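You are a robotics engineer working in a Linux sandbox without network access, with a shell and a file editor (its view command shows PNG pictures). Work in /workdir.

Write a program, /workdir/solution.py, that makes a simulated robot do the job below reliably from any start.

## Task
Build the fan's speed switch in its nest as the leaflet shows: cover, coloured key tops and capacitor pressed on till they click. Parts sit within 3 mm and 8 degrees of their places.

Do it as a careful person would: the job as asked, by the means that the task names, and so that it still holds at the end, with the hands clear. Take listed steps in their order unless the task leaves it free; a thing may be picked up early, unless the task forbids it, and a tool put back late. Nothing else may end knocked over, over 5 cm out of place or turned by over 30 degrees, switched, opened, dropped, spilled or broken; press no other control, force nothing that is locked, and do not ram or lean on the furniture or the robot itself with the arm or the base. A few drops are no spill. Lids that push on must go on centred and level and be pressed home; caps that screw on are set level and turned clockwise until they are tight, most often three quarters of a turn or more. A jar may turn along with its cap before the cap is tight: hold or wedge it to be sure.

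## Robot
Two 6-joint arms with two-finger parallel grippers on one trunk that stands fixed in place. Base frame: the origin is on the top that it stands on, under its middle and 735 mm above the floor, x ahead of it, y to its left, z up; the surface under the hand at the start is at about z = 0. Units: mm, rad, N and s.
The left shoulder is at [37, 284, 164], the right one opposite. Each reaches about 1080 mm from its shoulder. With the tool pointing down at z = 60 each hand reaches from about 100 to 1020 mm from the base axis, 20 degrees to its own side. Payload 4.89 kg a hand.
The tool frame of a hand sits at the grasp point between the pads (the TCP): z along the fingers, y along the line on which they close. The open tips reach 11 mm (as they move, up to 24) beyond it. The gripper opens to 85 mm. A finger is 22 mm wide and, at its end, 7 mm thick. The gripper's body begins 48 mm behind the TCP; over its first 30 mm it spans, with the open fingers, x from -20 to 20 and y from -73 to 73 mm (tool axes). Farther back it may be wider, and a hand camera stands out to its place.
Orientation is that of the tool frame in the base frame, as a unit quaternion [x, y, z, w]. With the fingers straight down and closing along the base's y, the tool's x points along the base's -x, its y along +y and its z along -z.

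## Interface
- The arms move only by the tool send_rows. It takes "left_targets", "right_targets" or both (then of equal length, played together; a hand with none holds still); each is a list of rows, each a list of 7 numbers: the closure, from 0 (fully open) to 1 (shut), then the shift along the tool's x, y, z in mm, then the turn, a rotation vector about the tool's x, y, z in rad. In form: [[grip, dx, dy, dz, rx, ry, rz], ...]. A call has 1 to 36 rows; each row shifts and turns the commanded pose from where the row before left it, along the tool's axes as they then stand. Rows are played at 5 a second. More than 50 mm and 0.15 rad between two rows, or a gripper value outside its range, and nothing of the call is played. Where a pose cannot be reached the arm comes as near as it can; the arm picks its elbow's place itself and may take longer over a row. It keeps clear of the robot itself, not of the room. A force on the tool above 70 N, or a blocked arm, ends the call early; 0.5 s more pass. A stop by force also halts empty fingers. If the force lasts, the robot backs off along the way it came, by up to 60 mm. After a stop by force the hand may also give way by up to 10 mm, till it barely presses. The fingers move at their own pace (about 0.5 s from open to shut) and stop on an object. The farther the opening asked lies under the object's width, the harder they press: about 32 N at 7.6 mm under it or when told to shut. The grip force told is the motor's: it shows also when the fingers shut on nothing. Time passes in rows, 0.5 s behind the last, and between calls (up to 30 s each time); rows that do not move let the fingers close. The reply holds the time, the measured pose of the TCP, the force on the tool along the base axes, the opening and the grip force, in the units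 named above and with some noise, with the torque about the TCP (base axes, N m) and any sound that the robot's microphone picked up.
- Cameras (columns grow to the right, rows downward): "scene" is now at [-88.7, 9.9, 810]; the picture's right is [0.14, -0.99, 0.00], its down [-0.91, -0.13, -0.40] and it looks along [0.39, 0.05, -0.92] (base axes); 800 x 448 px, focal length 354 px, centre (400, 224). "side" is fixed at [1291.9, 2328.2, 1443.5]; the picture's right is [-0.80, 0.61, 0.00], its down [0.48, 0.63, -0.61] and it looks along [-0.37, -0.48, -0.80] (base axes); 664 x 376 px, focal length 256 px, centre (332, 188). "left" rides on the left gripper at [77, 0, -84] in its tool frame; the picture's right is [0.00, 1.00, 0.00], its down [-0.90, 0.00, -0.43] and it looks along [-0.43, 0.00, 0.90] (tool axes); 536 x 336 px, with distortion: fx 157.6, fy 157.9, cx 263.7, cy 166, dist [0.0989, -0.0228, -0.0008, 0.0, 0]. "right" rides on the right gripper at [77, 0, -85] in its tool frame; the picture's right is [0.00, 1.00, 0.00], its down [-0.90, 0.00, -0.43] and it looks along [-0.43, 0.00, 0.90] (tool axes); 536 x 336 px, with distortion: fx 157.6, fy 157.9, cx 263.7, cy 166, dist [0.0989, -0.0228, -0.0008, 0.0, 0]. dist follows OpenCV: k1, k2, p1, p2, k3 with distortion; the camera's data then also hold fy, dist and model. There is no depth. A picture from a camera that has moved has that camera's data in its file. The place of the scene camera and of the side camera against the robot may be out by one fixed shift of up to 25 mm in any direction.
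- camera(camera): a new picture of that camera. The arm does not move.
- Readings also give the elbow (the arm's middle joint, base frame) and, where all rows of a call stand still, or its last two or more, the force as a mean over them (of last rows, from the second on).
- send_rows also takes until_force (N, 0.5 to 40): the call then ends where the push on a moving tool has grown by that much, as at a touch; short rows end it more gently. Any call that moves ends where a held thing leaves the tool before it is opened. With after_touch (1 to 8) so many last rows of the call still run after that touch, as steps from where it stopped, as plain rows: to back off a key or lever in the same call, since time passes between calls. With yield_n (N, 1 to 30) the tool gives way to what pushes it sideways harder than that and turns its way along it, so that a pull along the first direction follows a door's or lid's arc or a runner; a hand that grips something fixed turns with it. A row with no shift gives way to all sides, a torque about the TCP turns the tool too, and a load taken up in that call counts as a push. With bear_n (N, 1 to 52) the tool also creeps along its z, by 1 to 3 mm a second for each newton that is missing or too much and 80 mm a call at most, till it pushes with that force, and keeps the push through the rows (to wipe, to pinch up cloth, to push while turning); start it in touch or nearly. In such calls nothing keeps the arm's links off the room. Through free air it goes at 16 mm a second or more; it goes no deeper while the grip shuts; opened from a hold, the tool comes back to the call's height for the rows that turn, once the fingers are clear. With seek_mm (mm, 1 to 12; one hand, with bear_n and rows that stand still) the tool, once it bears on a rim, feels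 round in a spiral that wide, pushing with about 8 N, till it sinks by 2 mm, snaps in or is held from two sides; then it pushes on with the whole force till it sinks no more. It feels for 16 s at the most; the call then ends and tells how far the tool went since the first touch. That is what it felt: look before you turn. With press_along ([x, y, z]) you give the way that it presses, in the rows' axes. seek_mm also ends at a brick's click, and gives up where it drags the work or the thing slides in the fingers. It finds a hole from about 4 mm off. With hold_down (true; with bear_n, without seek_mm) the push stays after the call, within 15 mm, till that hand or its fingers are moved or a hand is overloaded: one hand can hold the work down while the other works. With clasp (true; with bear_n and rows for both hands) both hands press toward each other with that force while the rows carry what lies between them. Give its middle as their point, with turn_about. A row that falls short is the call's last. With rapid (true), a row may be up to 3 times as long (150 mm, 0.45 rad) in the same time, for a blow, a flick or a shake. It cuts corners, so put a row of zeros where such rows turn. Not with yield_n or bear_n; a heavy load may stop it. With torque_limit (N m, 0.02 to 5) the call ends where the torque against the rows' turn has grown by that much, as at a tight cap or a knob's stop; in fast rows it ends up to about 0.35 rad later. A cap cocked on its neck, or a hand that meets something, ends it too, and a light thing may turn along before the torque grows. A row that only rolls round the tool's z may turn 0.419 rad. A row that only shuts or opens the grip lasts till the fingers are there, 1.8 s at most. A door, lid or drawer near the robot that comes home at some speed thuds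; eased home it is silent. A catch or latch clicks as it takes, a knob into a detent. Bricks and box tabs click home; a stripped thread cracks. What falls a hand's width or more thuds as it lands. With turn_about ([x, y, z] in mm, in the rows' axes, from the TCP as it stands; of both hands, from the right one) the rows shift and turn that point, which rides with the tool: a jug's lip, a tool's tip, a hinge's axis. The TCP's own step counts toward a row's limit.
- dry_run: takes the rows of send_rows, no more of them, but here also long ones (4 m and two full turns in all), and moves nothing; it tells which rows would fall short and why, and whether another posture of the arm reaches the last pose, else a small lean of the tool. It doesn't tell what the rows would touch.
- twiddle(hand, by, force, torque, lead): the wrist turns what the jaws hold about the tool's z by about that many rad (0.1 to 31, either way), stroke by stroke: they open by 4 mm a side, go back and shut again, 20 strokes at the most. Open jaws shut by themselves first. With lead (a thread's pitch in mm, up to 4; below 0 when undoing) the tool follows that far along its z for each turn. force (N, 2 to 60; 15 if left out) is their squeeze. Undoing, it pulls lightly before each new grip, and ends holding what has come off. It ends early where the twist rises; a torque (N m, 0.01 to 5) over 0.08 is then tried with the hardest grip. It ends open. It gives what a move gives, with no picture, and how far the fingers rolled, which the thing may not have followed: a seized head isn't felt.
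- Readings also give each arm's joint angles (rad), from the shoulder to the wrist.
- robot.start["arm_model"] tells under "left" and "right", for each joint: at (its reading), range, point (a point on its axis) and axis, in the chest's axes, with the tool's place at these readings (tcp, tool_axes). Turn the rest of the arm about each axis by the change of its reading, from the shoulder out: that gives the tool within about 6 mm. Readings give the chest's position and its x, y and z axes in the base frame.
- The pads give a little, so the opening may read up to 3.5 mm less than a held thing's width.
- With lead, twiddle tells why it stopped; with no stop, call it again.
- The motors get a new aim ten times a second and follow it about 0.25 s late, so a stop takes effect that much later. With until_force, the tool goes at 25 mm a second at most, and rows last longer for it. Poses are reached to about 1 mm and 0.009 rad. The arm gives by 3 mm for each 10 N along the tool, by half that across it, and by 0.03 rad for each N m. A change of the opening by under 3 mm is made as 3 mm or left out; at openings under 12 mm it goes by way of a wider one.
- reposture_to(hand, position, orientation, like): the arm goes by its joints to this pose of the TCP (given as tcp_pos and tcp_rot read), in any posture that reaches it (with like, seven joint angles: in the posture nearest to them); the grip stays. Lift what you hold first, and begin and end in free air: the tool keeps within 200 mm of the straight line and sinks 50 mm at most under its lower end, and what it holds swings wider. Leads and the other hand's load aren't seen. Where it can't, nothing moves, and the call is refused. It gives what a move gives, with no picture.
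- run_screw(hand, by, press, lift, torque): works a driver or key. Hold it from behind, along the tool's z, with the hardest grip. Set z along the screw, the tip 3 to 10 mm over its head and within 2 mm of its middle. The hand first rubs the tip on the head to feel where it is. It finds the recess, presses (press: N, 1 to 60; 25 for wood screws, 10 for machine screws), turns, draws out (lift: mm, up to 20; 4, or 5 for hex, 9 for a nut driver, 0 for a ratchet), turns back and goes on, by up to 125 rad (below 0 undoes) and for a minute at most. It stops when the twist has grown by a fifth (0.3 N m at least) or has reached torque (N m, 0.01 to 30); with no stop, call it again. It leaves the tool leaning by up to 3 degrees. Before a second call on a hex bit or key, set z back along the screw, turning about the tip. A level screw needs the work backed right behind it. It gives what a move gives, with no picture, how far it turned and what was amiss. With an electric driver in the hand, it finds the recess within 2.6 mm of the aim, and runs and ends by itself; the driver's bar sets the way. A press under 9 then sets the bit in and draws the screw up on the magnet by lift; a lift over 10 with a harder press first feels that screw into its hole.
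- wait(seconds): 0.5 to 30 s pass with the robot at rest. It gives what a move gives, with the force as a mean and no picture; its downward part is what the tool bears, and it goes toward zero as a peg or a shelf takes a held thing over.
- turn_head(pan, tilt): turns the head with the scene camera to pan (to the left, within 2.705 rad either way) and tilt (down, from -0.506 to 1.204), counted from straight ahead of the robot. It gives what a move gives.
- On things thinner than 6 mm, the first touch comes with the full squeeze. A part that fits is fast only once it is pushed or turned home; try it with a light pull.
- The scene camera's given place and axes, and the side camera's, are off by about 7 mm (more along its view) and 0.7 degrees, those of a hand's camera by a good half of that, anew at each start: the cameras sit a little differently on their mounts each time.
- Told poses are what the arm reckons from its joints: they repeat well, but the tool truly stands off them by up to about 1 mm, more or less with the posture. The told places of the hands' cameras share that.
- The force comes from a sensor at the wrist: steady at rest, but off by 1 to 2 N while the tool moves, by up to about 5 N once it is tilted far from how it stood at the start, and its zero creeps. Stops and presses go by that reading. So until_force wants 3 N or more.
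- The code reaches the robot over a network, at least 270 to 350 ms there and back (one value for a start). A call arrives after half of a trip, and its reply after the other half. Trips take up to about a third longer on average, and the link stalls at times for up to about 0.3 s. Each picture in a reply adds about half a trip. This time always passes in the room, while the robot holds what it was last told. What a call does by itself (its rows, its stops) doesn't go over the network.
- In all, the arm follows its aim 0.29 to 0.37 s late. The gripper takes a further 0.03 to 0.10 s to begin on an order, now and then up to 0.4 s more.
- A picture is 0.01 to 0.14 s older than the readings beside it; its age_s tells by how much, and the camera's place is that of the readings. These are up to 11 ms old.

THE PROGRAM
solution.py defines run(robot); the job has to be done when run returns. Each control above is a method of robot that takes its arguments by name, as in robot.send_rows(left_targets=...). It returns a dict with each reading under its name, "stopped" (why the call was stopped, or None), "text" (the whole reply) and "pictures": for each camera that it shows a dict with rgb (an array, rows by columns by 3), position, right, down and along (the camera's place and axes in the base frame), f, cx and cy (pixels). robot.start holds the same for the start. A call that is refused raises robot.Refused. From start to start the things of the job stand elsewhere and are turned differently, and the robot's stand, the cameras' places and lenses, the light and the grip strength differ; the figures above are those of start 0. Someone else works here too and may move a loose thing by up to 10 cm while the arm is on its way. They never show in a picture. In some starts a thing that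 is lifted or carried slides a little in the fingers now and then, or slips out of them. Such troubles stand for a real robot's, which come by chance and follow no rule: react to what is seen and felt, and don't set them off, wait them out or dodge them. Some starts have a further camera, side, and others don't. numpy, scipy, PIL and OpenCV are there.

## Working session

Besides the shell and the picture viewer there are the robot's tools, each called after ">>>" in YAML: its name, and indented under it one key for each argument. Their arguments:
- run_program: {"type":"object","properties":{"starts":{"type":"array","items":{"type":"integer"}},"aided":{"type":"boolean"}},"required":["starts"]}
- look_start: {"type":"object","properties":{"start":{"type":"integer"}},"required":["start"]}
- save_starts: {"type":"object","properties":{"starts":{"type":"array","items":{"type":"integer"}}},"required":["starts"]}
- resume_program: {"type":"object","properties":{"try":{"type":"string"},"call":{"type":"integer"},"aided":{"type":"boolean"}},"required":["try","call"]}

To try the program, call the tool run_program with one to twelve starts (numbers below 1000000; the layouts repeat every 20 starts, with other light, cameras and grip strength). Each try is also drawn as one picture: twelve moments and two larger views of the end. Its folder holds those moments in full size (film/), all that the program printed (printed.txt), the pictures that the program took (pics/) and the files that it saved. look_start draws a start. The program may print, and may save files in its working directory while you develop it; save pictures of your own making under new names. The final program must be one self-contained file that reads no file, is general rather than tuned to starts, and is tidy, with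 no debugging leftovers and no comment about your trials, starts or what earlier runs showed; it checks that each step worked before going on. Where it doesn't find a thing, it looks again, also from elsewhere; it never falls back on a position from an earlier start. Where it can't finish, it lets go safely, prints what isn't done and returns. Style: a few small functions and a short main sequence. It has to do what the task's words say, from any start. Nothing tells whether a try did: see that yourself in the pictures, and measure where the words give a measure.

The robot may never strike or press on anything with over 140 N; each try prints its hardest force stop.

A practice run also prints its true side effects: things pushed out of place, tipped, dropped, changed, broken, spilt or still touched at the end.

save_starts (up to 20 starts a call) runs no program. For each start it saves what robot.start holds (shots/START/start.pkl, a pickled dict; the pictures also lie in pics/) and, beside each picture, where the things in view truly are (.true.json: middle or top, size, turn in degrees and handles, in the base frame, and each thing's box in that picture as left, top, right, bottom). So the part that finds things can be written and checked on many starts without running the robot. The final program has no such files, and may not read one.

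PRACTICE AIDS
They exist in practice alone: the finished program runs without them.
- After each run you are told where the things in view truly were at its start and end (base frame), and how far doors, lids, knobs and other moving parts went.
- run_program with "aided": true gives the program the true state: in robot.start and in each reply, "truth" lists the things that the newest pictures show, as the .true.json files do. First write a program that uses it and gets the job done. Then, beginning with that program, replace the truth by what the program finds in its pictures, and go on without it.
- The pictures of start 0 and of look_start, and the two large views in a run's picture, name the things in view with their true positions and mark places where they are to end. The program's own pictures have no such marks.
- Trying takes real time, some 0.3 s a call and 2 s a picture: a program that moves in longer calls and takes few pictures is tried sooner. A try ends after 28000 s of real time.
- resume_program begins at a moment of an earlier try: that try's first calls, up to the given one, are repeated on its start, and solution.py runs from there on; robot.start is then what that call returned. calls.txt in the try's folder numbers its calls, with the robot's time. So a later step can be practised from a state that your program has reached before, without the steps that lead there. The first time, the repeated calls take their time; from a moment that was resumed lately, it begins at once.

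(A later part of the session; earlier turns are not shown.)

>>> run_program:
  starts: [202,222,204,206,210,215,209,207,201,203,212,216]
  aided: true

```text
start 202: the program ran to its end; ended at 1071 s after 693 calls; force stops 0; side effects: none; picture: runs/030_start202/film.png
truly, at the start (base frame, mm): latch bar middle [380.0, 190.0, 19.0], turned -90.0 degrees; contact strip middle [325.0, 190.0, 19.0], turned -90.0 degrees; key plunger middle [204.0, -249.0, 29.0], turned 4.0 degrees; key plunger middle [249.0, -243.0, 29.0], turned -168.0 degrees; key plunger middle [129.0, -165.0, 17.0], turned 94.0 degrees; key plunger middle [161.0, -322.0, 29.0], turned -38.0 degrees; red key top middle [451.0, -22.0, 19.0], turned -164.0 degrees; white key top middle [373.0, -100.0, 19.0], turned -52.0 degrees; yellow key top middle [294.0, -268.0, 19.0], turned 113.0 degrees; green key top middle [306.0, -390.0, 19.0], turned 63.0 degrees; switch cover middle [346.0, -255.0, 25.0], turned -91.0 degrees; run capacitor middle [408.0, 320.0, 20.0], turned -127.0 degrees; speed switch leaflet middle [582.0, 0.0, 133.0], turned -90.0 degrees
truly, at the end (base frame, mm): latch bar middle [325.0, -1.0, 24.0], turned -90.0 degrees; contact strip middle [296.0, 0.0, 24.0], turned -90.0 degrees; key plunger middle [310.0, 12.0, 48.0], turned -168.0 degrees; key plunger middle [310.0, 36.0, 48.0], turned 91.0 degrees; key plunger middle [310.0, -36.0, 48.0], turned -13.0 degrees; red key top middle [310.0, 36.0, 64.0], turned -164.0 degrees; white key top middle [310.0, 12.0, 64.0], turned -33.0 degrees; yellow key top middle [309.0, -12.0, 64.0], turned 114.0 degrees; green key top middle [310.0, -36.0, 64.0], turned 63.0 degrees; switch cover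 middle [310.0, 0.0, 35.0], turned -90.0 degrees; run capacitor middle [310.0, -83.0, 36.0], turned -90.0 degrees
real 3813 s

start 222: the program ran to its end; ended at 1328 s after 808 calls; force stops 0; side effects: none; picture: runs/030_start222/film.png
truly, at the start (base frame, mm): latch bar middle [380.0, 190.0, 19.0], turned -90.0 degrees; contact strip middle [325.0, 190.0, 19.0], turned -90.0 degrees; key plunger middle [204.0, -249.0, 29.0], turned 4.0 degrees; key plunger middle [249.0, -243.0, 29.0], turned -168.0 degrees; key plunger middle [129.0, -165.0, 17.0], turned 94.0 degrees; key plunger middle [161.0, -322.0, 29.0], turned -38.0 degrees; red key top middle [451.0, -22.0, 19.0], turned -164.0 degrees; white key top middle [373.0, -100.0, 19.0], turned -52.0 degrees; yellow key top middle [294.0, -268.0, 19.0], turned 113.0 degrees; green key top middle [306.0, -390.0, 19.0], turned 63.0 degrees; switch cover middle [346.0, -255.0, 25.0], turned -91.0 degrees; run capacitor middle [408.0, 320.0, 20.0], turned -127.0 degrees; speed switch leaflet middle [582.0, 0.0, 133.0], turned -90.0 degrees; speed switch board middle [310.0, 0.0, 11.0], turned -90.0 degrees; switch housing middle [310.0, -20.0, 29.0], turned -90.0 degrees
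truly, at the end (base frame, mm): contact strip middle [296.0, 0.0, 24.0], turned -90.0 degrees; key plunger middle [310.0, 11.0, 48.0], turned -168.0 degrees; key plunger middle [310.0, 36.0, 48.0], turned 94.0 degrees; key plunger middle [310.0, -36.0, 48.0], turned -12.0 degrees; red key top middle [310.0, 36.0, 64.0], turned -164.0 degrees; white key top middle [310.0, 11.0, 64.0], turned -50.0 degrees; yellow key top middle [310.0, -13.0, 64.0], turned 112.0 degrees; green key top middle [310.0, -36.0, 64.0], turned 64.0 degrees; switch cover middle [311.0, 0.0, 35.0], turned -90.0 degrees; run capacitor middle [310.0, -82.0, 37.0], turned -90.0 degrees
real 4480 s

start 204: the program ran to its end; ended at 976 s after 594 calls; force stops 0; side effects: none; picture: runs/030_start204/film.png
truly, at the start (base frame, mm): latch bar middle [430.0, 190.0, 19.0], turned -90.0 degrees; contact strip middle [375.0, 190.0, 19.0], turned -90.0 degrees; key plunger middle [297.0, -231.0, 29.0], turned 97.0 degrees; key plunger middle [308.0, -284.0, 29.0], turned -154.0 degrees; key spring middle [306.0, 161.0, 24.0], turned 162.0 degrees; red key top middle [387.0, -198.0, 19.0], turned 34.0 degrees; white key top middle [488.0, -89.0, 19.0], turned 74.0 degrees; yellow key top middle [352.0, -238.0, 19.0], turned -176.0 degrees; green key top middle [375.0, -350.0, 19.0], turned -54.0 degrees; switch cover middle [473.0, -254.0, 25.0], turned -178.0 degrees; run capacitor middle [348.0, 408.0, 20.0], turned 92.0 degrees; speed switch leaflet middle [632.0, 0.0, 133.0], turned -90.0 degrees; switch housing middle [360.0, -20.0, 29.0], turned -90.0 degrees; speed switch board middle [360.0, 0.0, 11.0], turned -90.0 degrees
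truly, at the end (base frame, mm): key plunger middle [360.0, 12.0, 48.0], turned -154.0 degrees; key plunger middle [361.0, 36.0, 48.0], turned -65.0 degrees; key plunger middle [360.0, -36.0, 48.0], turned 174.0 degrees; red key top middle [361.0, 36.0, 64.0], turned 34.0 degrees; white key top middle [360.0, 12.0, 64.0], turned 75.0 degrees; yellow key top middle [359.0, -12.0, 64.0], turned -176.0 degrees; green key top middle [360.0, -36.0, 64.0], turned -54.0 degrees; switch cover middle [360.0, 0.0, 35.0], turned -90.0 degrees; run capacitor middle [360.0, -82.0, 37.0], turned -90.0 degrees
real 3538 s

start 206: the program ran to its end; ended at 1343 s after 787 calls; force stops 0; side effects: none; picture: runs/030_start206/film.png
truly, at the start (base frame, mm): latch bar middle [380.0, 140.0, 19.0], turned -90.0 degrees; contact strip middle [325.0, 140.0, 19.0], turned -90.0 degrees; key plunger middle [232.0, -368.0, 29.0], turned 125.0 degrees; key plunger middle [141.0, -191.0, 17.0], turned -167.0 degrees; red key top middle [396.0, -175.0, 19.0], turned 159.0 degrees; white key top middle [417.0, -6.0, 19.0], turned 141.0 degrees; yellow key top middle [327.0, -424.0, 19.0], turned -91.0 degrees; green key top middle [291.0, -436.0, 19.0], turned -50.0 degrees; switch cover middle [385.0, -340.0, 25.0], turned 110.0 degrees; run capacitor middle [400.0, 241.0, 20.0], turned -27.0 degrees; speed switch leaflet middle [582.0, -50.0, 133.0], turned -90.0 degrees; switch housing middle [310.0, -70.0, 29.0], turned -90.0 degrees; speed switch board middle [310.0, -50.0, 11.0], turned -90.0 degrees
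truly, at the end (base frame, mm): key plunger middle [310.0, -38.0, 48.0], turned 82.0 degrees; key plunger middle [310.0, -14.0, 48.0], turned -167.0 degrees; key plunger middle [310.0, -86.0, 48.0], turned -117.0 degrees; red key top middle [310.0, -14.0, 64.0], turned 158.0 degrees; white key top middle [310.0, -38.0, 64.0], turned 141.0 degrees; yellow key top middle [310.0, -62.0, 64.0], turned -62.0 degrees; green key top middle [310.0, -86.0, 64.0], turned -3.0 degrees; switch cover middle [310.0, -50.0, 35.0], turned -90.0 degrees; run capacitor middle [309.0, -132.0, 36.0], turned -90.0 degrees; switch housing middle [310.0, -70.0, 29.0], turned -90.0 degrees; speed switch leaflet middle [582.0, -50.0, 133.0], turned -90.0 degrees
real 4372 s

start 210: the program ran to its end; ended at 954 s after 591 calls; force stops 0; side effects: none; picture: runs/030_start210/film.png
truly, at the start (base frame, mm): latch bar middle [430.0, 240.0, 19.0], turned -90.0 degrees; contact strip middle [375.0, 240.0, 19.0], turned -90.0 degrees; key plunger middle [184.0, -149.0, 17.0], turned 151.0 degrees; key plunger middle [170.0, -178.0, 7.0], turned 57.0 degrees; key plunger middle [265.0, -105.0, 29.0], turned -2.0 degrees; key plunger middle [218.0, -295.0, 29.0], turned 53.0 degrees; red key top middle [457.0, -44.0, 19.0], turned -146.0 degrees; white key top middle [385.0, -102.0, 19.0], turned 76.0 degrees; yellow key top middle [364.0, -254.0, 19.0], turned -61.0 degrees; green key top middle [370.0, -317.0, 19.0], turned -126.0 degrees; switch cover middle [450.0, -183.0, 25.0], turned 76.0 degrees; run capacitor middle [334.0, 350.0, 20.0], turned 151.0 degrees; speed switch leaflet middle [632.0, 50.0, 133.0], turned -90.0 degrees; switch housing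 middle [360.0, 30.0, 29.0], turned -90.0 degrees; speed switch board middle [360.0, 50.0, 11.0], turned -90.0 degrees
truly, at the end (base frame, mm): key plunger middle [360.0, 61.0, 48.0], turned 151.0 degrees; key plunger middle [360.0, 85.0, 48.0], turned -2.0 degrees; key plunger middle [360.0, 14.0, 48.0], turned 90.0 degrees; red key top middle [360.0, 85.0, 64.0], turned -146.0 degrees; white key top middle [360.0, 61.0, 64.0], turned 76.0 degrees; yellow key top middle [360.0, 38.0, 64.0], turned -60.0 degrees; green key top middle [360.0, 14.0, 64.0], turned -125.0 degrees; switch cover middle [360.0, 49.0, 35.0], turned -90.0 degrees; run capacitor middle [360.0, -33.0, 36.0], turned -90.0 degrees; speed switch board middle [360.0, 50.0, 11.0], turned -90.0 degrees
real 3430 s

start 215: the program ran to its end; ended at 1027 s after 651 calls; force stops 0; side effects: none; picture: runs/030_start215/film.png
truly, at the start (base frame, mm): latch bar middle [430.0, 140.0, 19.0], turned -90.0 degrees; contact strip middle [375.0, 140.0, 19.0], turned -90.0 degrees; key plunger middle [207.0, -329.0, 29.0], turned -19.0 degrees; red key top middle [473.0, -179.0, 19.0], turned -77.0 degrees; white key top middle [428.0, -260.0, 19.0], turned 140.0 degrees; yellow key top middle [425.0, -302.0, 19.0], turned -165.0 degrees; green key top middle [383.0, -316.0, 19.0], turned -126.0 degrees; switch cover middle [369.0, -442.0, 25.0], turned -151.0 degrees; run capacitor middle [381.0, 377.0, 17.0], turned 90.0 degrees; speed switch leaflet middle [632.0, -50.0, 133.0], turned -90.0 degrees; switch housing middle [360.0, -70.0, 29.0], turned -90.0 degrees; speed switch board middle [360.0, -50.0, 11.0], turned -90.0 degrees
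truly, at the end (base frame, mm): key plunger middle [360.0, -15.0, 48.0], turned -77.0 degrees; key plunger middle [360.0, -63.0, 48.0], turned -103.0 degrees; key plunger middle [360.0, -39.0, 48.0], turned -93.0 degrees; key plunger middle [360.0, -86.0, 48.0], turned 12.0 degrees; red key top middle [360.0, -15.0, 64.0], turned -77.0 degrees; white key top middle [360.0, -39.0, 64.0], turned 139.0 degrees; yellow key top middle [360.0, -63.0, 64.0], turned -135.0 degrees; green key top middle [360.0, -86.0, 64.0], turned -126.0 degrees; switch cover middle [360.0, -51.0, 35.0], turned -90.0 degrees; run capacitor middle [360.0, -133.0, 36.0], turned -90.0 degrees; switch housing middle [360.0, -71.0, 29.0], turned -90.0 degrees; speed switch board middle [360.0, -50.0, 11.0], turned -90.0 degrees
real 3736 s

start 209: the program ran to its end; ended at 854 s after 509 calls; force stops 0; side effects: none; picture: runs/030_start209/film.png
truly, at the start (base frame, mm): latch bar middle [430.0, 140.0, 19.0], turned -90.0 degrees; contact strip middle [375.0, 140.0, 19.0], turned -90.0 degrees; key plunger middle [232.0, -177.0, 29.0], turned -173.0 degrees; key plunger middle [303.0, -140.0, 29.0], turned -76.0 degrees; key plunger middle [309.0, -225.0, 29.0], turned 119.0 degrees; red key top middle [480.0, -113.0, 19.0], turned -96.0 degrees; white key top middle [353.0, -186.0, 19.0], turned 75.0 degrees; yellow key top middle [331.0, -399.0, 19.0], turned 0.0 degrees; green key top middle [483.0, -340.0, 19.0], turned 83.0 degrees; switch cover middle [423.0, -349.0, 25.0], turned -77.0 degrees; run capacitor middle [418.0, 349.0, 20.0], turned 8.0 degrees; speed switch leaflet middle [632.0, -50.0, 133.0], turned -90.0 degrees; speed switch board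 middle [360.0, -50.0, 11.0], turned -90.0 degrees; switch housing middle [360.0, -70.0, 29.0], turned -90.0 degrees
truly, at the end (base frame, mm): key plunger middle [361.0, -39.0, 48.0], turned -172.0 degrees; key plunger middle [360.0, -15.0, 48.0], turned -76.0 degrees; key plunger middle [360.0, -86.0, 48.0], turned 76.0 degrees; red key top middle [360.0, -15.0, 64.0], turned -97.0 degrees; white key top middle [361.0, -39.0, 64.0], turned 75.0 degrees; yellow key top middle [360.0, -63.0, 64.0], turned 0.0 degrees; green key top middle [360.0, -86.0, 64.0], turned 83.0 degrees; switch cover middle [360.0, -51.0, 35.0], turned -90.0 degrees; run capacitor middle [360.0, -133.0, 36.0], turned -90.0 degrees; switch housing middle [360.0, -71.0, 29.0], turned -90.0 degrees; speed switch board middle [360.0, -50.0, 11.0], turned -90.0 degrees
real 3150 s

start 207: the program ran to its end; ended at 901 s after 553 calls; force stops 0; side effects: none; picture: runs/030_start207/film.png
truly, at the start (base frame, mm): latch bar middle [430.0, 140.0, 19.0], turned -90.0 degrees; contact strip middle [375.0, 140.0, 19.0], turned -90.0 degrees; key plunger middle [281.0, -317.0, 29.0], turned 112.0 degrees; key plunger middle [224.0, -244.0, 29.0], turned -82.0 degrees; key plunger middle [298.0, -387.0, 29.0], turned -15.0 degrees; red key top middle [414.0, -268.0, 19.0], turned 155.0 degrees; white key top middle [464.0, -120.0, 19.0], turned -50.0 degrees; yellow key top middle [345.0, -300.0, 19.0], turned -90.0 degrees; green key top middle [486.0, -279.0, 19.0], turned 163.0 degrees; switch cover middle [464.0, -370.0, 25.0], turned 38.0 degrees; run capacitor middle [425.0, 303.0, 20.0], turned -28.0 degrees; speed switch leaflet middle [632.0,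 -51.0, 133.0], turned -90.0 degrees; speed switch board middle [360.0, -50.0, 11.0], turned -90.0 degrees; switch housing middle [360.0, -70.0, 29.0], turned -90.0 degrees
truly, at the end (base frame, mm): key plunger middle [360.0, -37.0, 48.0], turned 112.0 degrees; key plunger middle [361.0, -14.0, 48.0], turned -82.0 degrees; red key top middle [361.0, -14.0, 64.0], turned 155.0 degrees; white key top middle [360.0, -37.0, 64.0], turned -50.0 degrees; yellow key top middle [361.0, -61.0, 64.0], turned -90.0 degrees; green key top middle [361.0, -86.0, 64.0], turned 163.0 degrees; switch cover middle [360.0, -50.0, 35.0], turned -90.0 degrees; run capacitor middle [360.0, -132.0, 37.0], turned -90.0 degrees; switch housing middle [360.0, -70.0, 29.0], turned -90.0 degrees; speed switch board middle [360.0, -50.0, 11.0], turned -90.0 degrees
real 3148 s

start 201: the program ran to its end; ended at 919 s after 528 calls; force stops 0; side effects: none; picture: runs/030_start201/film.png
truly, at the start (base frame, mm): latch bar middle [430.0, 240.0, 19.0], turned -90.0 degrees; contact strip middle [375.0, 240.0, 19.0], turned -90.0 degrees; key plunger middle [185.0, -163.0, 17.0], turned 104.0 degrees; key plunger middle [295.0, -219.0, 29.0], turned -168.0 degrees; key spring middle [297.0, 273.0, 24.0], turned -22.0 degrees; key plunger middle [241.0, -199.0, 29.0], turned -132.0 degrees; key plunger middle [277.0, -325.0, 29.0], turned -105.0 degrees; red key top middle [337.0, 226.0, 19.0], turned 101.0 degrees; white key top middle [496.0, 36.0, 19.0], turned 3.0 degrees; yellow key top middle [416.0, -313.0, 19.0], turned 13.0 degrees; green key top middle [357.0, -265.0, 19.0], turned 37.0 degrees; switch cover middle [462.0, -214.0, 25.0], turned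 -47.0 degrees; run capacitor middle [410.0, 433.0, 20.0], turned 95.0 degrees; speed switch leaflet middle [632.0, 50.0, 133.0], turned -90.0 degrees; switch housing middle [360.0, 30.0, 29.0], turned -90.0 degrees; speed switch board middle [360.0, 50.0, 11.0], turned -90.0 degrees
truly, at the end (base frame, mm): key plunger middle [360.0, 85.0, 48.0], turned 103.0 degrees; key plunger middle [361.0, 61.0, 48.0], turned -169.0 degrees; key plunger middle [360.0, 13.0, 48.0], turned -105.0 degrees; red key top middle [360.0, 85.0, 64.0], turned 104.0 degrees; white key top middle [361.0, 61.0, 64.0], turned 2.0 degrees; yellow key top middle [361.0, 37.0, 64.0], turned 13.0 degrees; green key top middle [360.0, 13.0, 64.0], turned 36.0 degrees; switch cover middle [360.0, 50.0, 35.0], turned -90.0 degrees; run capacitor middle [360.0, -32.0, 37.0], turned -90.0 degrees; speed switch board middle [360.0, 50.0, 11.0], turned -90.0 degrees
real 3385 s

start 203: the program ran to its end; ended at 1403 s after 886 calls; force stops 0; side effects: none; picture: runs/030_start203/film.png
truly, at the start (base frame, mm): latch bar middle [380.0, 190.0, 19.0], turned -90.0 degrees; contact strip middle [325.0, 190.0, 19.0], turned -90.0 degrees; key plunger middle [240.0, -126.0, 29.0], turned 6.0 degrees; key plunger middle [131.0, -179.0, 17.0], turned 72.0 degrees; key plunger middle [223.0, -357.0, 29.0], turned -173.0 degrees; red key top middle [404.0, -51.0, 19.0], turned -139.0 degrees; white key top middle [451.0, -33.0, 19.0], turned -55.0 degrees; yellow key top middle [341.0, -377.0, 19.0], turned 134.0 degrees; green key top middle [316.0, -261.0, 19.0], turned 150.0 degrees; switch cover middle [385.0, -220.0, 25.0], turned -90.0 degrees; run capacitor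 middle [324.0, 392.0, 20.0], turned -36.0 degrees; speed switch leaflet middle [582.0, 0.0, 133.0], turned -90.0 degrees; switch housing middle [310.0, -20.0, 29.0], turned -90.0 degrees
truly, at the end (base frame, mm): latch bar middle [325.0, 1.0, 24.0], turned -90.0 degrees; contact strip middle [296.0, 1.0, 24.0], turned -90.0 degrees; key spring middle [310.0, -35.0, 29.0], turned 149.0 degrees; key plunger middle [310.0, 36.0, 48.0], turned 8.0 degrees; key spring middle [311.0, -11.0, 29.0], turned -154.0 degrees; key plunger middle [311.0, -11.0, 48.0], turned 72.0 degrees; key spring middle [310.0, 12.0, 29.0], turned -75.0 degrees; key plunger middle [310.0, 12.0, 48.0], turned 168.0 degrees; key spring middle [310.0, 36.0, 29.0], turned 88.0 degrees; key plunger middle [311.0, -35.0, 48.0], turned -115.0 degrees; red key top middle [404.0, -51.0, 19.0], turned -139.0 degrees; white key top middle [451.0, -33.0, 19.0], turned -55.0 degrees; yellow key top middle [341.0, -377.0, 19.0], turned 134.0 degrees; green key top middle [316.0, -261.0, 19.0], turned 150.0 degrees; switch cover middle [239.0, -201.0, 25.0], turned -129.0 degrees; run capacitor middle [324.0, 392.0, 20.0], turned -41.0 degrees
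Stopped: the cover could not be brought into its seat. Not fitted: cover, red key top, white key top, yellow key top, green key top, capacitor
real 4811 s

start 212: the program ran to its end; ended at 413 s after 189 calls; force stops 0; side effects: none; picture: runs/030_start212/film.png
truly, at the start (base frame, mm): latch bar middle [430.0, 140.0, 19.0], turned -90.0 degrees; contact strip middle [375.0, 140.0, 19.0], turned -90.0 degrees; key plunger middle [202.0, -233.0, 29.0], turned 47.0 degrees; key plunger middle [280.0, -198.0, 29.0], turned 42.0 degrees; red key top middle [496.0, -200.0, 19.0], turned 76.0 degrees; white key top middle [445.0, -151.0, 19.0], turned 52.0 degrees; yellow key top middle [483.0, -284.0, 19.0], turned 3.0 degrees; green key top middle [363.0, -295.0, 19.0], turned 21.0 degrees; switch cover middle [448.0, -387.0, 25.0], turned -131.0 degrees; run capacitor middle [505.0, 200.0, 20.0], turned -40.0 degrees; speed switch leaflet middle [634.0, -69.0, 133.0], turned -90.0 degrees; switch housing middle [360.0, -70.0, 29.0], turned -90.0 degrees; speed switch board middle [360.0, -50.0, 11.0], turned -90.0 degrees
truly, at the end (base frame, mm): latch bar middle [429.0, 140.0, 19.0], turned -90.0 degrees; contact strip middle [346.0, -50.0, 24.0], turned -90.0 degrees; key spring middle [277.0, 288.0, 24.0], turned -111.0 degrees; key plunger middle [286.0, -412.0, 29.0], turned -154.0 degrees; key plunger middle [202.0, -233.0, 29.0], turned 47.0 degrees; key spring middle [275.0, 171.0, 24.0], turned -139.0 degrees; key plunger middle [280.0, -198.0, 29.0], turned 42.0 degrees; key spring middle [290.0, 122.0, 24.0], turned -50.0 degrees; key plunger middle [201.0, -382.0, 29.0], turned 107.0 degrees; red key top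 middle [496.0, -200.0, 19.0], turned 76.0 degrees; white key top middle [445.0, -151.0, 19.0], turned 52.0 degrees; yellow key top middle [483.0, -284.0, 19.0], turned 3.0 degrees; green key top middle [363.0, -295.0, 19.0], turned 21.0 degrees; switch cover middle [448.0, -387.0, 25.0], turned -131.0 degrees; run capacitor middle [504.0, 200.0, 20.0], turned -40.0 degrees; switch housing middle [360.0, -70.0, 29.0], turned -90.0 degrees
Stopped: the latch bar could not be brought into its seat. Not fitted: latch bar, spring, spring, spring, spring, plunger, plunger, plunger, plunger, cover, red key top, white key top, yellow key top, green key top, capacitor
real 1465 s

start 216: the program ran to its end; ended at 913 s after 536 calls; force stops 0; side effects: none; picture: runs/030_start216/film.png
truly, at the start (base frame, mm): latch bar middle [430.0, 240.0, 19.0], turned -90.0 degrees; contact strip middle [375.0, 240.0, 19.0], turned -90.0 degrees; key plunger middle [294.0, -164.0, 29.0], turned -37.0 degrees; key plunger middle [307.0, -119.0, 29.0], turned 167.0 degrees; key spring middle [297.0, -25.0, 24.0], turned 0.0 degrees; key plunger middle [223.0, -157.0, 29.0], turned -58.0 degrees; key plunger middle [271.0, -232.0, 29.0], turned 11.0 degrees; red key top middle [375.0, -120.0, 19.0], turned 35.0 degrees; white key top middle [460.0, 86.0, 19.0], turned 102.0 degrees; yellow key top middle [356.0, -253.0, 19.0], turned 73.0 degrees; green key top middle [354.0, -305.0, 19.0], turned -150.0 degrees; switch cover middle [455.0, -251.0, 25.0], turned -162.0 degrees; run capacitor middle [321.0, 235.0, 20.0], turned 35.0 degrees; speed switch leaflet middle [636.0, 41.0, 133.0], turned -90.0 degrees; speed switch board middle [360.0, 50.0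, 11.0], turned -90.0 degrees; switch housing middle [360.0, 30.0, 29.0], turned -90.0 degrees
truly, at the end (base frame, mm): key plunger middle [361.0, 61.0, 48.0], turned -38.0 degrees; key plunger middle [361.0, 85.0, 48.0], turned 168.0 degrees; key plunger middle [361.0, 13.0, 48.0], turned 11.0 degrees; red key top middle [361.0, 85.0, 64.0], turned 35.0 degrees; white key top middle [361.0, 61.0, 64.0], turned 101.0 degrees; yellow key top middle [361.0, 38.0, 64.0], turned 73.0 degrees; green key top middle [361.0, 13.0, 64.0], turned -150.0 degrees; switch cover middle [360.0, 49.0, 35.0], turned -90.0 degrees; run capacitor middle [360.0, -33.0, 36.0], turned -90.0 degrees; speed switch board middle [360.0, 50.0, 11.0], turned -90.0 degrees
real 3381 s
```

```bash
cd /workdir; ls; ls src
```

```text
build.sh
lg
pics
runs
sh
shots
solution.py
src
src_024
src_030
start0
tmp
10_base.py
20_arm.py
30_view.py
40_parts.py
50_bench.py
60_grasp.py
70_fit.py
99_dev.py
```

```bash
cd /workdir; cat src/10_base.py src/20_arm.py src/30_view.py
```

```text
"""Builds the fan's speed switch in its nest, guided by the two hand cameras and by touch.

Lengths are in mm and angles in degrees. A tool pose is the point between the shut fingertips
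with a yaw, a pitch and a roll; where these are 0 the fingers point down and close along y.
"""
from collections import defaultdict, namedtuple
from itertools import islice

import cv2
import numpy as np
from scipy.optimize import least_squares
from scipy.spatial import ConvexHull
from scipy.spatial.transform import Rotation

UP = np.array([0.0, 0.0, 1.0])
DOWNWARD = np.diag([-1.0, 1.0, -1.0])       # the axes of a tool that points down
TIP = 24.4              # the shut fingertips' reach beyond the TCP
BOARD_TOP = 12.0
SOCKET_HOLES = np.array([[-9.0, -82.0, 27.0], [9.0, -82.0, 27.0]])      # in the housing's frame

Pose = namedtuple("Pose", "tip yaw pitch roll", defaults=[0.0])


class Failed(Exception):
    """The job cannot go on."""


def turn(axis, angle):
    return Rotation.from_euler(axis, angle, degrees=True).as_matrix()


def heading(yaw):
    return turn("z", yaw)[:, 0]


def azimuth(vector):
    return np.degrees(np.arctan2(vector[1], vector[0]))


def wrap(angle):
    return (angle + 180) % 360 - 180


def tool_axes(pose):
    return turn("z", pose.yaw) @ DOWNWARD @ turn("x", pose.roll) @ turn("y", pose.pitch)


def tcp_of(pose):
    return pose.tip - TIP * tool_axes(pose)[:, 2]


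def at_height(pose, z):
    return pose._replace(tip=np.array([pose.tip[0], pose.tip[1], z]))


def drawn_back(pose, by):
    return pose._replace(tip=pose.tip - by * tool_axes(pose)[:, 2])


class Frame:
    """An upright frame: the housing's, with its origin on the table under the housing's middle."""

    def __init__(self, origin, yaw):
        self.origin, self.yaw = np.array(origin, float), yaw

    def world(self, points):
        return np.asarray(points, float) @ turn("z", self.yaw).T + self.origin

    def local(self, points):
        return (np.asarray(points, float) - self.origin) @ turn("z", self.yaw)


# ---------------------------------------------------------------- the arms

class Arm:
    """One arm with its gripper and camera. `pose` is what it was last told, `tip` where it is."""

    def __init__(self, robot, name):
        self.robot, self.name = robot, name
        self.side = 1 if name == "left" else -1
        self.base = np.array([60.0, 420.0 * self.side, 0.0])
        self.clicked = False
        self.read(robot.start)
        self.pose = self.measured_pose()
        self.opening = self.gap
        self.mount = None       # the camera's place and tilt on the hand
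        self.site = None        # the housing's frame as this arm sees it

    def read(self, reply):
        self.tcp = np.array(reply[self.name + "_tcp_pos"], float)
        self.axes = Rotation.from_quat(reply[self.name + "_tcp_rot"]).as_matrix()
        self.tip = self.tcp + TIP * self.axes[:, 2]
        self.force = np.array(reply[self.name + "_ft_force"], float)
        self.torque = np.array(reply[self.name + "_wrist_torque"], float)
        self.gap = reply[self.name + "_finger_gap"]
        self.clicked |= any(line.startswith("heard") and "snap" in line for line in reply.get("text", "").splitlines())

    def measured_pose(self, near_yaw=0.0):
        spin, roll, pitch = Rotation.from_matrix(DOWNWARD @ self.axes).as_euler("ZXY", degrees=True)
        return Pose(self.tip, near_yaw + wrap(-spin - near_yaw), pitch, roll)

    def rows(self, poses, opening, strides, swing=8.0, dwell=0):
        """Rows that lead from the commanded pose through the given ones, and so many more that stand still."""
        rows, last, closure = [], self.pose, max(1 - opening / 85, 0)
        for goal, stride in zip(poses, np.broadcast_to(strides, len(poses))):
            start, shift = last, np.linalg.norm(tcp_of(goal) - tcp_of(last))
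            angle = np.linalg.norm(np.subtract(goal[1:], last[1:]))
            count = int(np.ceil(max(shift / stride, angle / swing) - 1e-6))
            for share in np.linspace(0, 1, count + 1)[1:]:
                step = Pose(*(a + share * (b - a) for a, b in zip(start, goal)))
                back = tool_axes(last).T
                spin = Rotation.from_matrix(back @ tool_axes(step)).as_rotvec()
                rows.append([closure, *(back @ (tcp_of(step) - tcp_of(last))), *spin])
                last = step
        rows += [[closure] + [0] * 6] * max(dwell, not rows)
        return [[float(value) for value in row] for row in rows]

    def play(self, *poses, stride=40.0, dwell=0, **options):
        """Goes through the poses; False if the arm was stopped on the way."""
        rows = self.rows(poses, self.opening, stride, dwell=dwell)
        for first in range(0, len(rows), 36):
            reply = self.robot.send_rows(**{self.name + "_targets": rows[first:first + 36]}, **options)
            self.read(reply)
            note(self, reply)  #DEV
            if reply["stopped"]:
                turning = poses[-1][1:] != self.pose[1:]
                self.pose = self.measured_pose((self.pose.yaw + poses[-1].yaw) / 2) if turning else self.pose._replace(tip=self.tip)
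                return False
        self.pose = poses[-1]
        return True

    def move(self, *poses, **options):
        """The same in free air, where the readings show how far the arm's aim has crept."""
        arrived = self.play(*poses, **options)
        if np.linalg.norm(tool_axes(self.pose) - self.axes) > 0.06:
            log("    RESYNC", self.pose, self.measured_pose(self.pose.yaw))  #DEV
            self.pose, arrived = self.measured_pose(self.pose.yaw), False
        self.pose = self.pose._replace(tip=0.4 * self.pose.tip + 0.6 * self.tip)
        return arrived

    def facing(self, pose):
        """The same pose, with its yaw counted so that the wrist turns least from pointing away from the base."""
        outward = azimuth(pose.tip - self.base)
        return pose._replace(yaw=outward + wrap(pose.yaw - outward))

    def ascent(self, pose, z):
        """The poses from a pose up to a height. Close to its base the arm has to draw outward first."""
        offset = (pose.tip - self.base)[:2]
        out = pose._replace(tip=pose.tip + max(0, 126 - np.linalg.norm(offset)) * (heading(azimuth(offset)) + UP))
        return [pose, out, at_height(out, max(z, out.tip[2]))]

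    def may_reach(self, pose):
        """Whether fingertips, camera and wrist keep off the arm's base, and the forearm off the table."""
        points = pose.tip + np.array([[0, 0, 0], [88, 0, -110], [0, 0, -266]]) @ tool_axes(pose).T
        back = points[2] - pose.tip
        droop = np.arctan2(-back @ heading(azimuth(points[2] - self.base)), back[2])
        return ((np.linalg.norm((points - self.base)[:, :2], axis=1) > (88, 100, 225)).all()
                and (droop < 0.2 or points[2, 2] - 100 * np.sin(droop) > 125))

    def can_reach(self, *poses, opening=None):
        """Tries a way in a dry run, its last two legs in finer steps."""
        rows = self.rows(poses, opening or self.opening, [120.0] * (len(poses) - 2) + [14.0, 7.0], swing=30.0)
        try:
            text = self.robot.dry_run(**{self.name + "_targets": rows})["text"]
            if "every row is in reach" not in text: log("    no reach", self.name, poses[-1].tip, "%.0f %.0f" % poses[-1][1:3], [l for l in text.split("\n") if not l.startswith(("t:", "left_", "right_", "chest", "head")) and "joints allow" not in l], level=2)  #DEV
            return "every row is in reach" in text
        except self.robot.Refused:
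            return False

    @property
    def holding(self):
        return self.opening == 0 and self.gap > 1

    def jaws(self, opening):
        self.opening = opening
        self.play(self.pose)

    def rise(self, by):
        self.move(*self.ascent(self.pose, self.pose.tip[2] + by), stride=8)

    def touch(self, *poses, stride=1.0, force=3.0):
        """Creeps through the poses till the tool meets something; True if it does."""
        return not self.play(*poses, stride=stride, until_force=force)

    def look(self):
        view = View(self.robot.camera(camera=self.name)["pictures"][self.name], self.tcp, self.tip)
        if self.mount is None:
            self.mount = view.told_mount()
        keep(self, view)  #DEV
        return view.mounted(self.mount)


# ---------------------------------------------------------------- pictures

class View:
    """A hand camera's picture, with the log of its colours and the place it was taken from."""

    def __init__(self, picture, tcp, tip):
        self.picture, self.tcp, self.tip = picture, tcp, tip
        self.told_axes = Rotation.from_matrix(np.array([picture[key] for key in ("right", "down", "along")]).T).as_matrix()
        self.log = np.log(picture["rgb"].astype(np.float32) + 8)
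        self.focal = np.array([picture["f"], picture.get("fy", picture["f"])])
        self.centre = np.array([picture["cx"], picture["cy"]])
        self.distortion = np.array(picture.get("dist", [0] * 5), float)

    def told_mount(self):
        return np.r_[(self.picture["position"] - self.tcp) @ self.told_axes, 0, 0, 0]

    def mounted(self, mount):
        self.origin = self.tcp + self.told_axes @ mount[:3]
        self.axes = self.told_axes @ Rotation.from_rotvec(mount[3:], degrees=True).as_matrix()
        return self

    def pixel(self, points):
        seen = (points - self.origin) @ self.axes
        x, y = (np.clip(seen[..., i] / np.maximum(seen[..., 2], 1), -1.9, 1.9) for i in (0, 1))
        k1, k2, p1, p2, k3 = self.distortion
        r2 = np.minimum(x * x + y * y, 3.6)
        gain = 1 + r2 * (k1 + r2 * (k2 + r2 * k3))
        bent = np.stack([x * gain + 2 * p1 * x * y + p2 * (r2 + 2 * x * x),
                         y * gain + 2 * p2 * x * y + p1 * (r2 + 2 * y * y)], -1)
        return bent * self.focal + self.centre

    def floor(self, pixels, z):
        """Where the pixels' rays meet the level z, as x and y."""
        bent = (pixels - self.centre) / self.focal
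        rays = cv2.undistortPoints(bent.reshape(-1, 1, 2), np.eye(3), self.distortion).reshape(bent.shape)
        rays = rays @ self.axes[:, :2].T + self.axes[:, 2]
        return self.origin[:2] + rays[..., :2] * (z - self.origin[2]) / np.minimum(rays[..., 2:], -1e-3)

    def unhidden(self, pixels):
        """Which of the pixels lie in the picture and clear of the shut fingers."""
        u, v = np.moveaxis(pixels, -1, 0)
        height, width = self.log.shape[:2]
        tip_u, tip_v = self.pixel(self.tip)
        return (u > 1) & (u < width - 2) & (v > 1) & (v < tip_v - 13 + np.clip(1.2 * (abs(u - tip_u) - 16), 0, 30))

    def shows(self, points):
        return self.unhidden(self.pixel(points)).all()

    def sample(self, image, points):
        """The image's values where a two-dimensional array of points shows."""
        return cv2.remap(image, self.pixel(points).astype(np.float32), None, cv2.INTER_CUBIC)


def plane_grid(centre, yaw, size, step):
    """Points of a level rectangle; the first index runs along its x, the second along its y."""
    x, y = (np.arange(-round(side / 2 / step), round(side / 2 / step) + 1) * step for side in size)
    flat = np.stack(np.broadcast_arrays(x[:, None], y[None, :], 0.0), -1)
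    return flat @ turn("z", yaw).T + centre


def peak(scores):
    """The place of an array's greatest value, to a fraction of an index."""
    best = np.array(np.unravel_index(scores.argmax(), scores.shape))
    place = best.astype(float)
    for axis, step in enumerate(np.eye(scores.ndim, dtype=int)):
        if 0 < best[axis] < scores.shape[axis] - 1:
            low, top, high = (scores[tuple(best + k * step)] for k in (-1, 0, 1))
            place[axis] += 0.5 * (high - low) / max(2 * top - low - high, 1e-9)
    return place


# ---------------------------------------------------------------- finding the housing

def spot_housing(view, around):
    """The housing's rough frame in a picture and how well its top view matches."""
    x, y = np.moveaxis(plane_grid(np.zeros(3), 0, (100, 220), 2.0), -1, 0)[:2]
    sketch = np.zeros(x.shape, np.float32)
    sketch[(abs(x) < 38) & (abs(y) < 49) | (abs(x) < 19) & (y > -108) & (y < 68)] = -0.6
    sketch[(abs(x) < 25) & (abs(y) < 56) | (abs(x) < 19) & (y > -95) & (y < 0)] = -1.3
    sketch[(abs(x) < 18) & (abs(y + 82) < 9)] = 0.4
    best = (-1.0, None)
    for yaw in range(-180, 180, 4):
        grid = plane_grid(np.array([*around[:2], 24.0]), yaw, (420, 540), 2.0)
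        match = cv2.matchTemplate(view.sample(view.log[..., 1], grid), sketch, cv2.TM_CCOEFF_NORMED)
        if match.max() > best[0]:
            row, column = np.unravel_index(match.argmax(), match.shape)
            best = (match.max(), Frame(grid[row + len(x) // 2, column + x.shape[1] // 2] * [1, 1, 0], yaw))
    return best


def socket_holes(view, site, reach=9.0):
    """The pixels of the socket's two holes, or None where they do not show."""
    step = 0.25
    grid = plane_grid(site.world(SOCKET_HOLES.mean(0)), site.yaw, (40 + 2 * reach, 24 + 2 * reach), step)
    bright = view.sample(np.exp(view.log).mean(2), grid)
    dents = cv2.morphologyEx(bright, cv2.MORPH_BLACKHAT, cv2.getStructuringElement(cv2.MORPH_ELLIPSE, (33, 33)))
    dents = cv2.GaussianBlur(dents, (0, 0), 1.2 / step) / bright.max()
    ground = cv2.blur(bright, (41, 41)) / bright.max()
    half, slack, edge = round(9 / step), round(1.5 / step), round(11 / step)
    spread = cv2.dilate(dents * ground ** 2, np.ones((2 * slack + 1,) * 2))
    pairs = np.minimum(np.roll(spread, half, 0), np.roll(spread, -half, 0))[edge + half:-edge - half, edge:-edge]
    row, column = np.array(np.unravel_index(cv2.blur(pairs, (slack, slack)).argmax(), pairs.shape)) + [edge + half, edge]
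    found = []
    for top in (row - half - 2 * slack, row + half - 2 * slack):
        window = dents[top:top + 4 * slack + 1, column - 2 * slack:column + 2 * slack + 1]
        along, across = peak(window) * step
        found.append(grid[top, column - 2 * slack] + turn("z", site.yaw) @ [along, across, 0])
        if window.max() < 0.04:
            return None
    return view.pixel(np.array(found)) if abs(np.linalg.norm(found[1] - found[0]) - 18) < 1.5 else None


def calibrate(views, site, mount):
    """The camera's true mount and the socket's place at its known height, from the holes in several pictures."""
    def frame(guess):
        return Frame([*guess[6:8], site.origin[2]], guess[8])

    def misfit(guess):
        holes = frame(guess).world(SOCKET_HOLES)
        errors = [(view.mounted(guess[:6]).pixel(holes) - pixels).ravel() for view, pixels in seen]
        return np.concatenate(errors + [(guess[:6] - mount) * [0.02, 0.02, 0.02, 0.15, 0.15, 0.15]])

    best = np.r_[mount, site.origin[:2], site.yaw]
    for tolerance in (4, 1.5, 0.3):
        seen = [(view, socket_holes(view.mounted(best[:6]), frame(best))) for view in views]
        seen = [(view, holes) for view, holes in seen if holes is not None]
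        best = least_squares(misfit, best, loss="cauchy", f_scale=tolerance).x
    agreeing = np.sum(abs(misfit(best)[:-6]).reshape(-1, 4).max(1) < 1)
    log("  agreeing", agreeing, abs(misfit(best)[:-6]).reshape(-1, 4).max(1), level=1)  #DEV
    if agreeing < 0.7 * len(views):
        return None
    return best[:6], square_up([view.mounted(best[:6]) for view in views], frame(best))


def square_up(views, site):
    """Turns the frame about the socket until the nest's long edges run along it."""
    yaws = site.yaw + np.arange(-3, 3.01, 0.25)
    sharpness = np.zeros(len(yaws))
    for view in views:
        for index, yaw in enumerate(yaws):
            grid = plane_grid(site.world([0, 0, 20]), yaw, (100, 80), 0.25)
            if view.shows(grid[::100, ::80]):
                profile = view.sample(view.log[..., 1], grid).mean(1)
                sharpness[index] += np.sum(np.diff(profile) ** 2)
    yaw = yaws[0] + 0.25 * peak(sharpness)[0]
    socket = SOCKET_HOLES.mean(0)
    return Frame(site.world(socket) - turn("z", yaw) @ socket, yaw)
```

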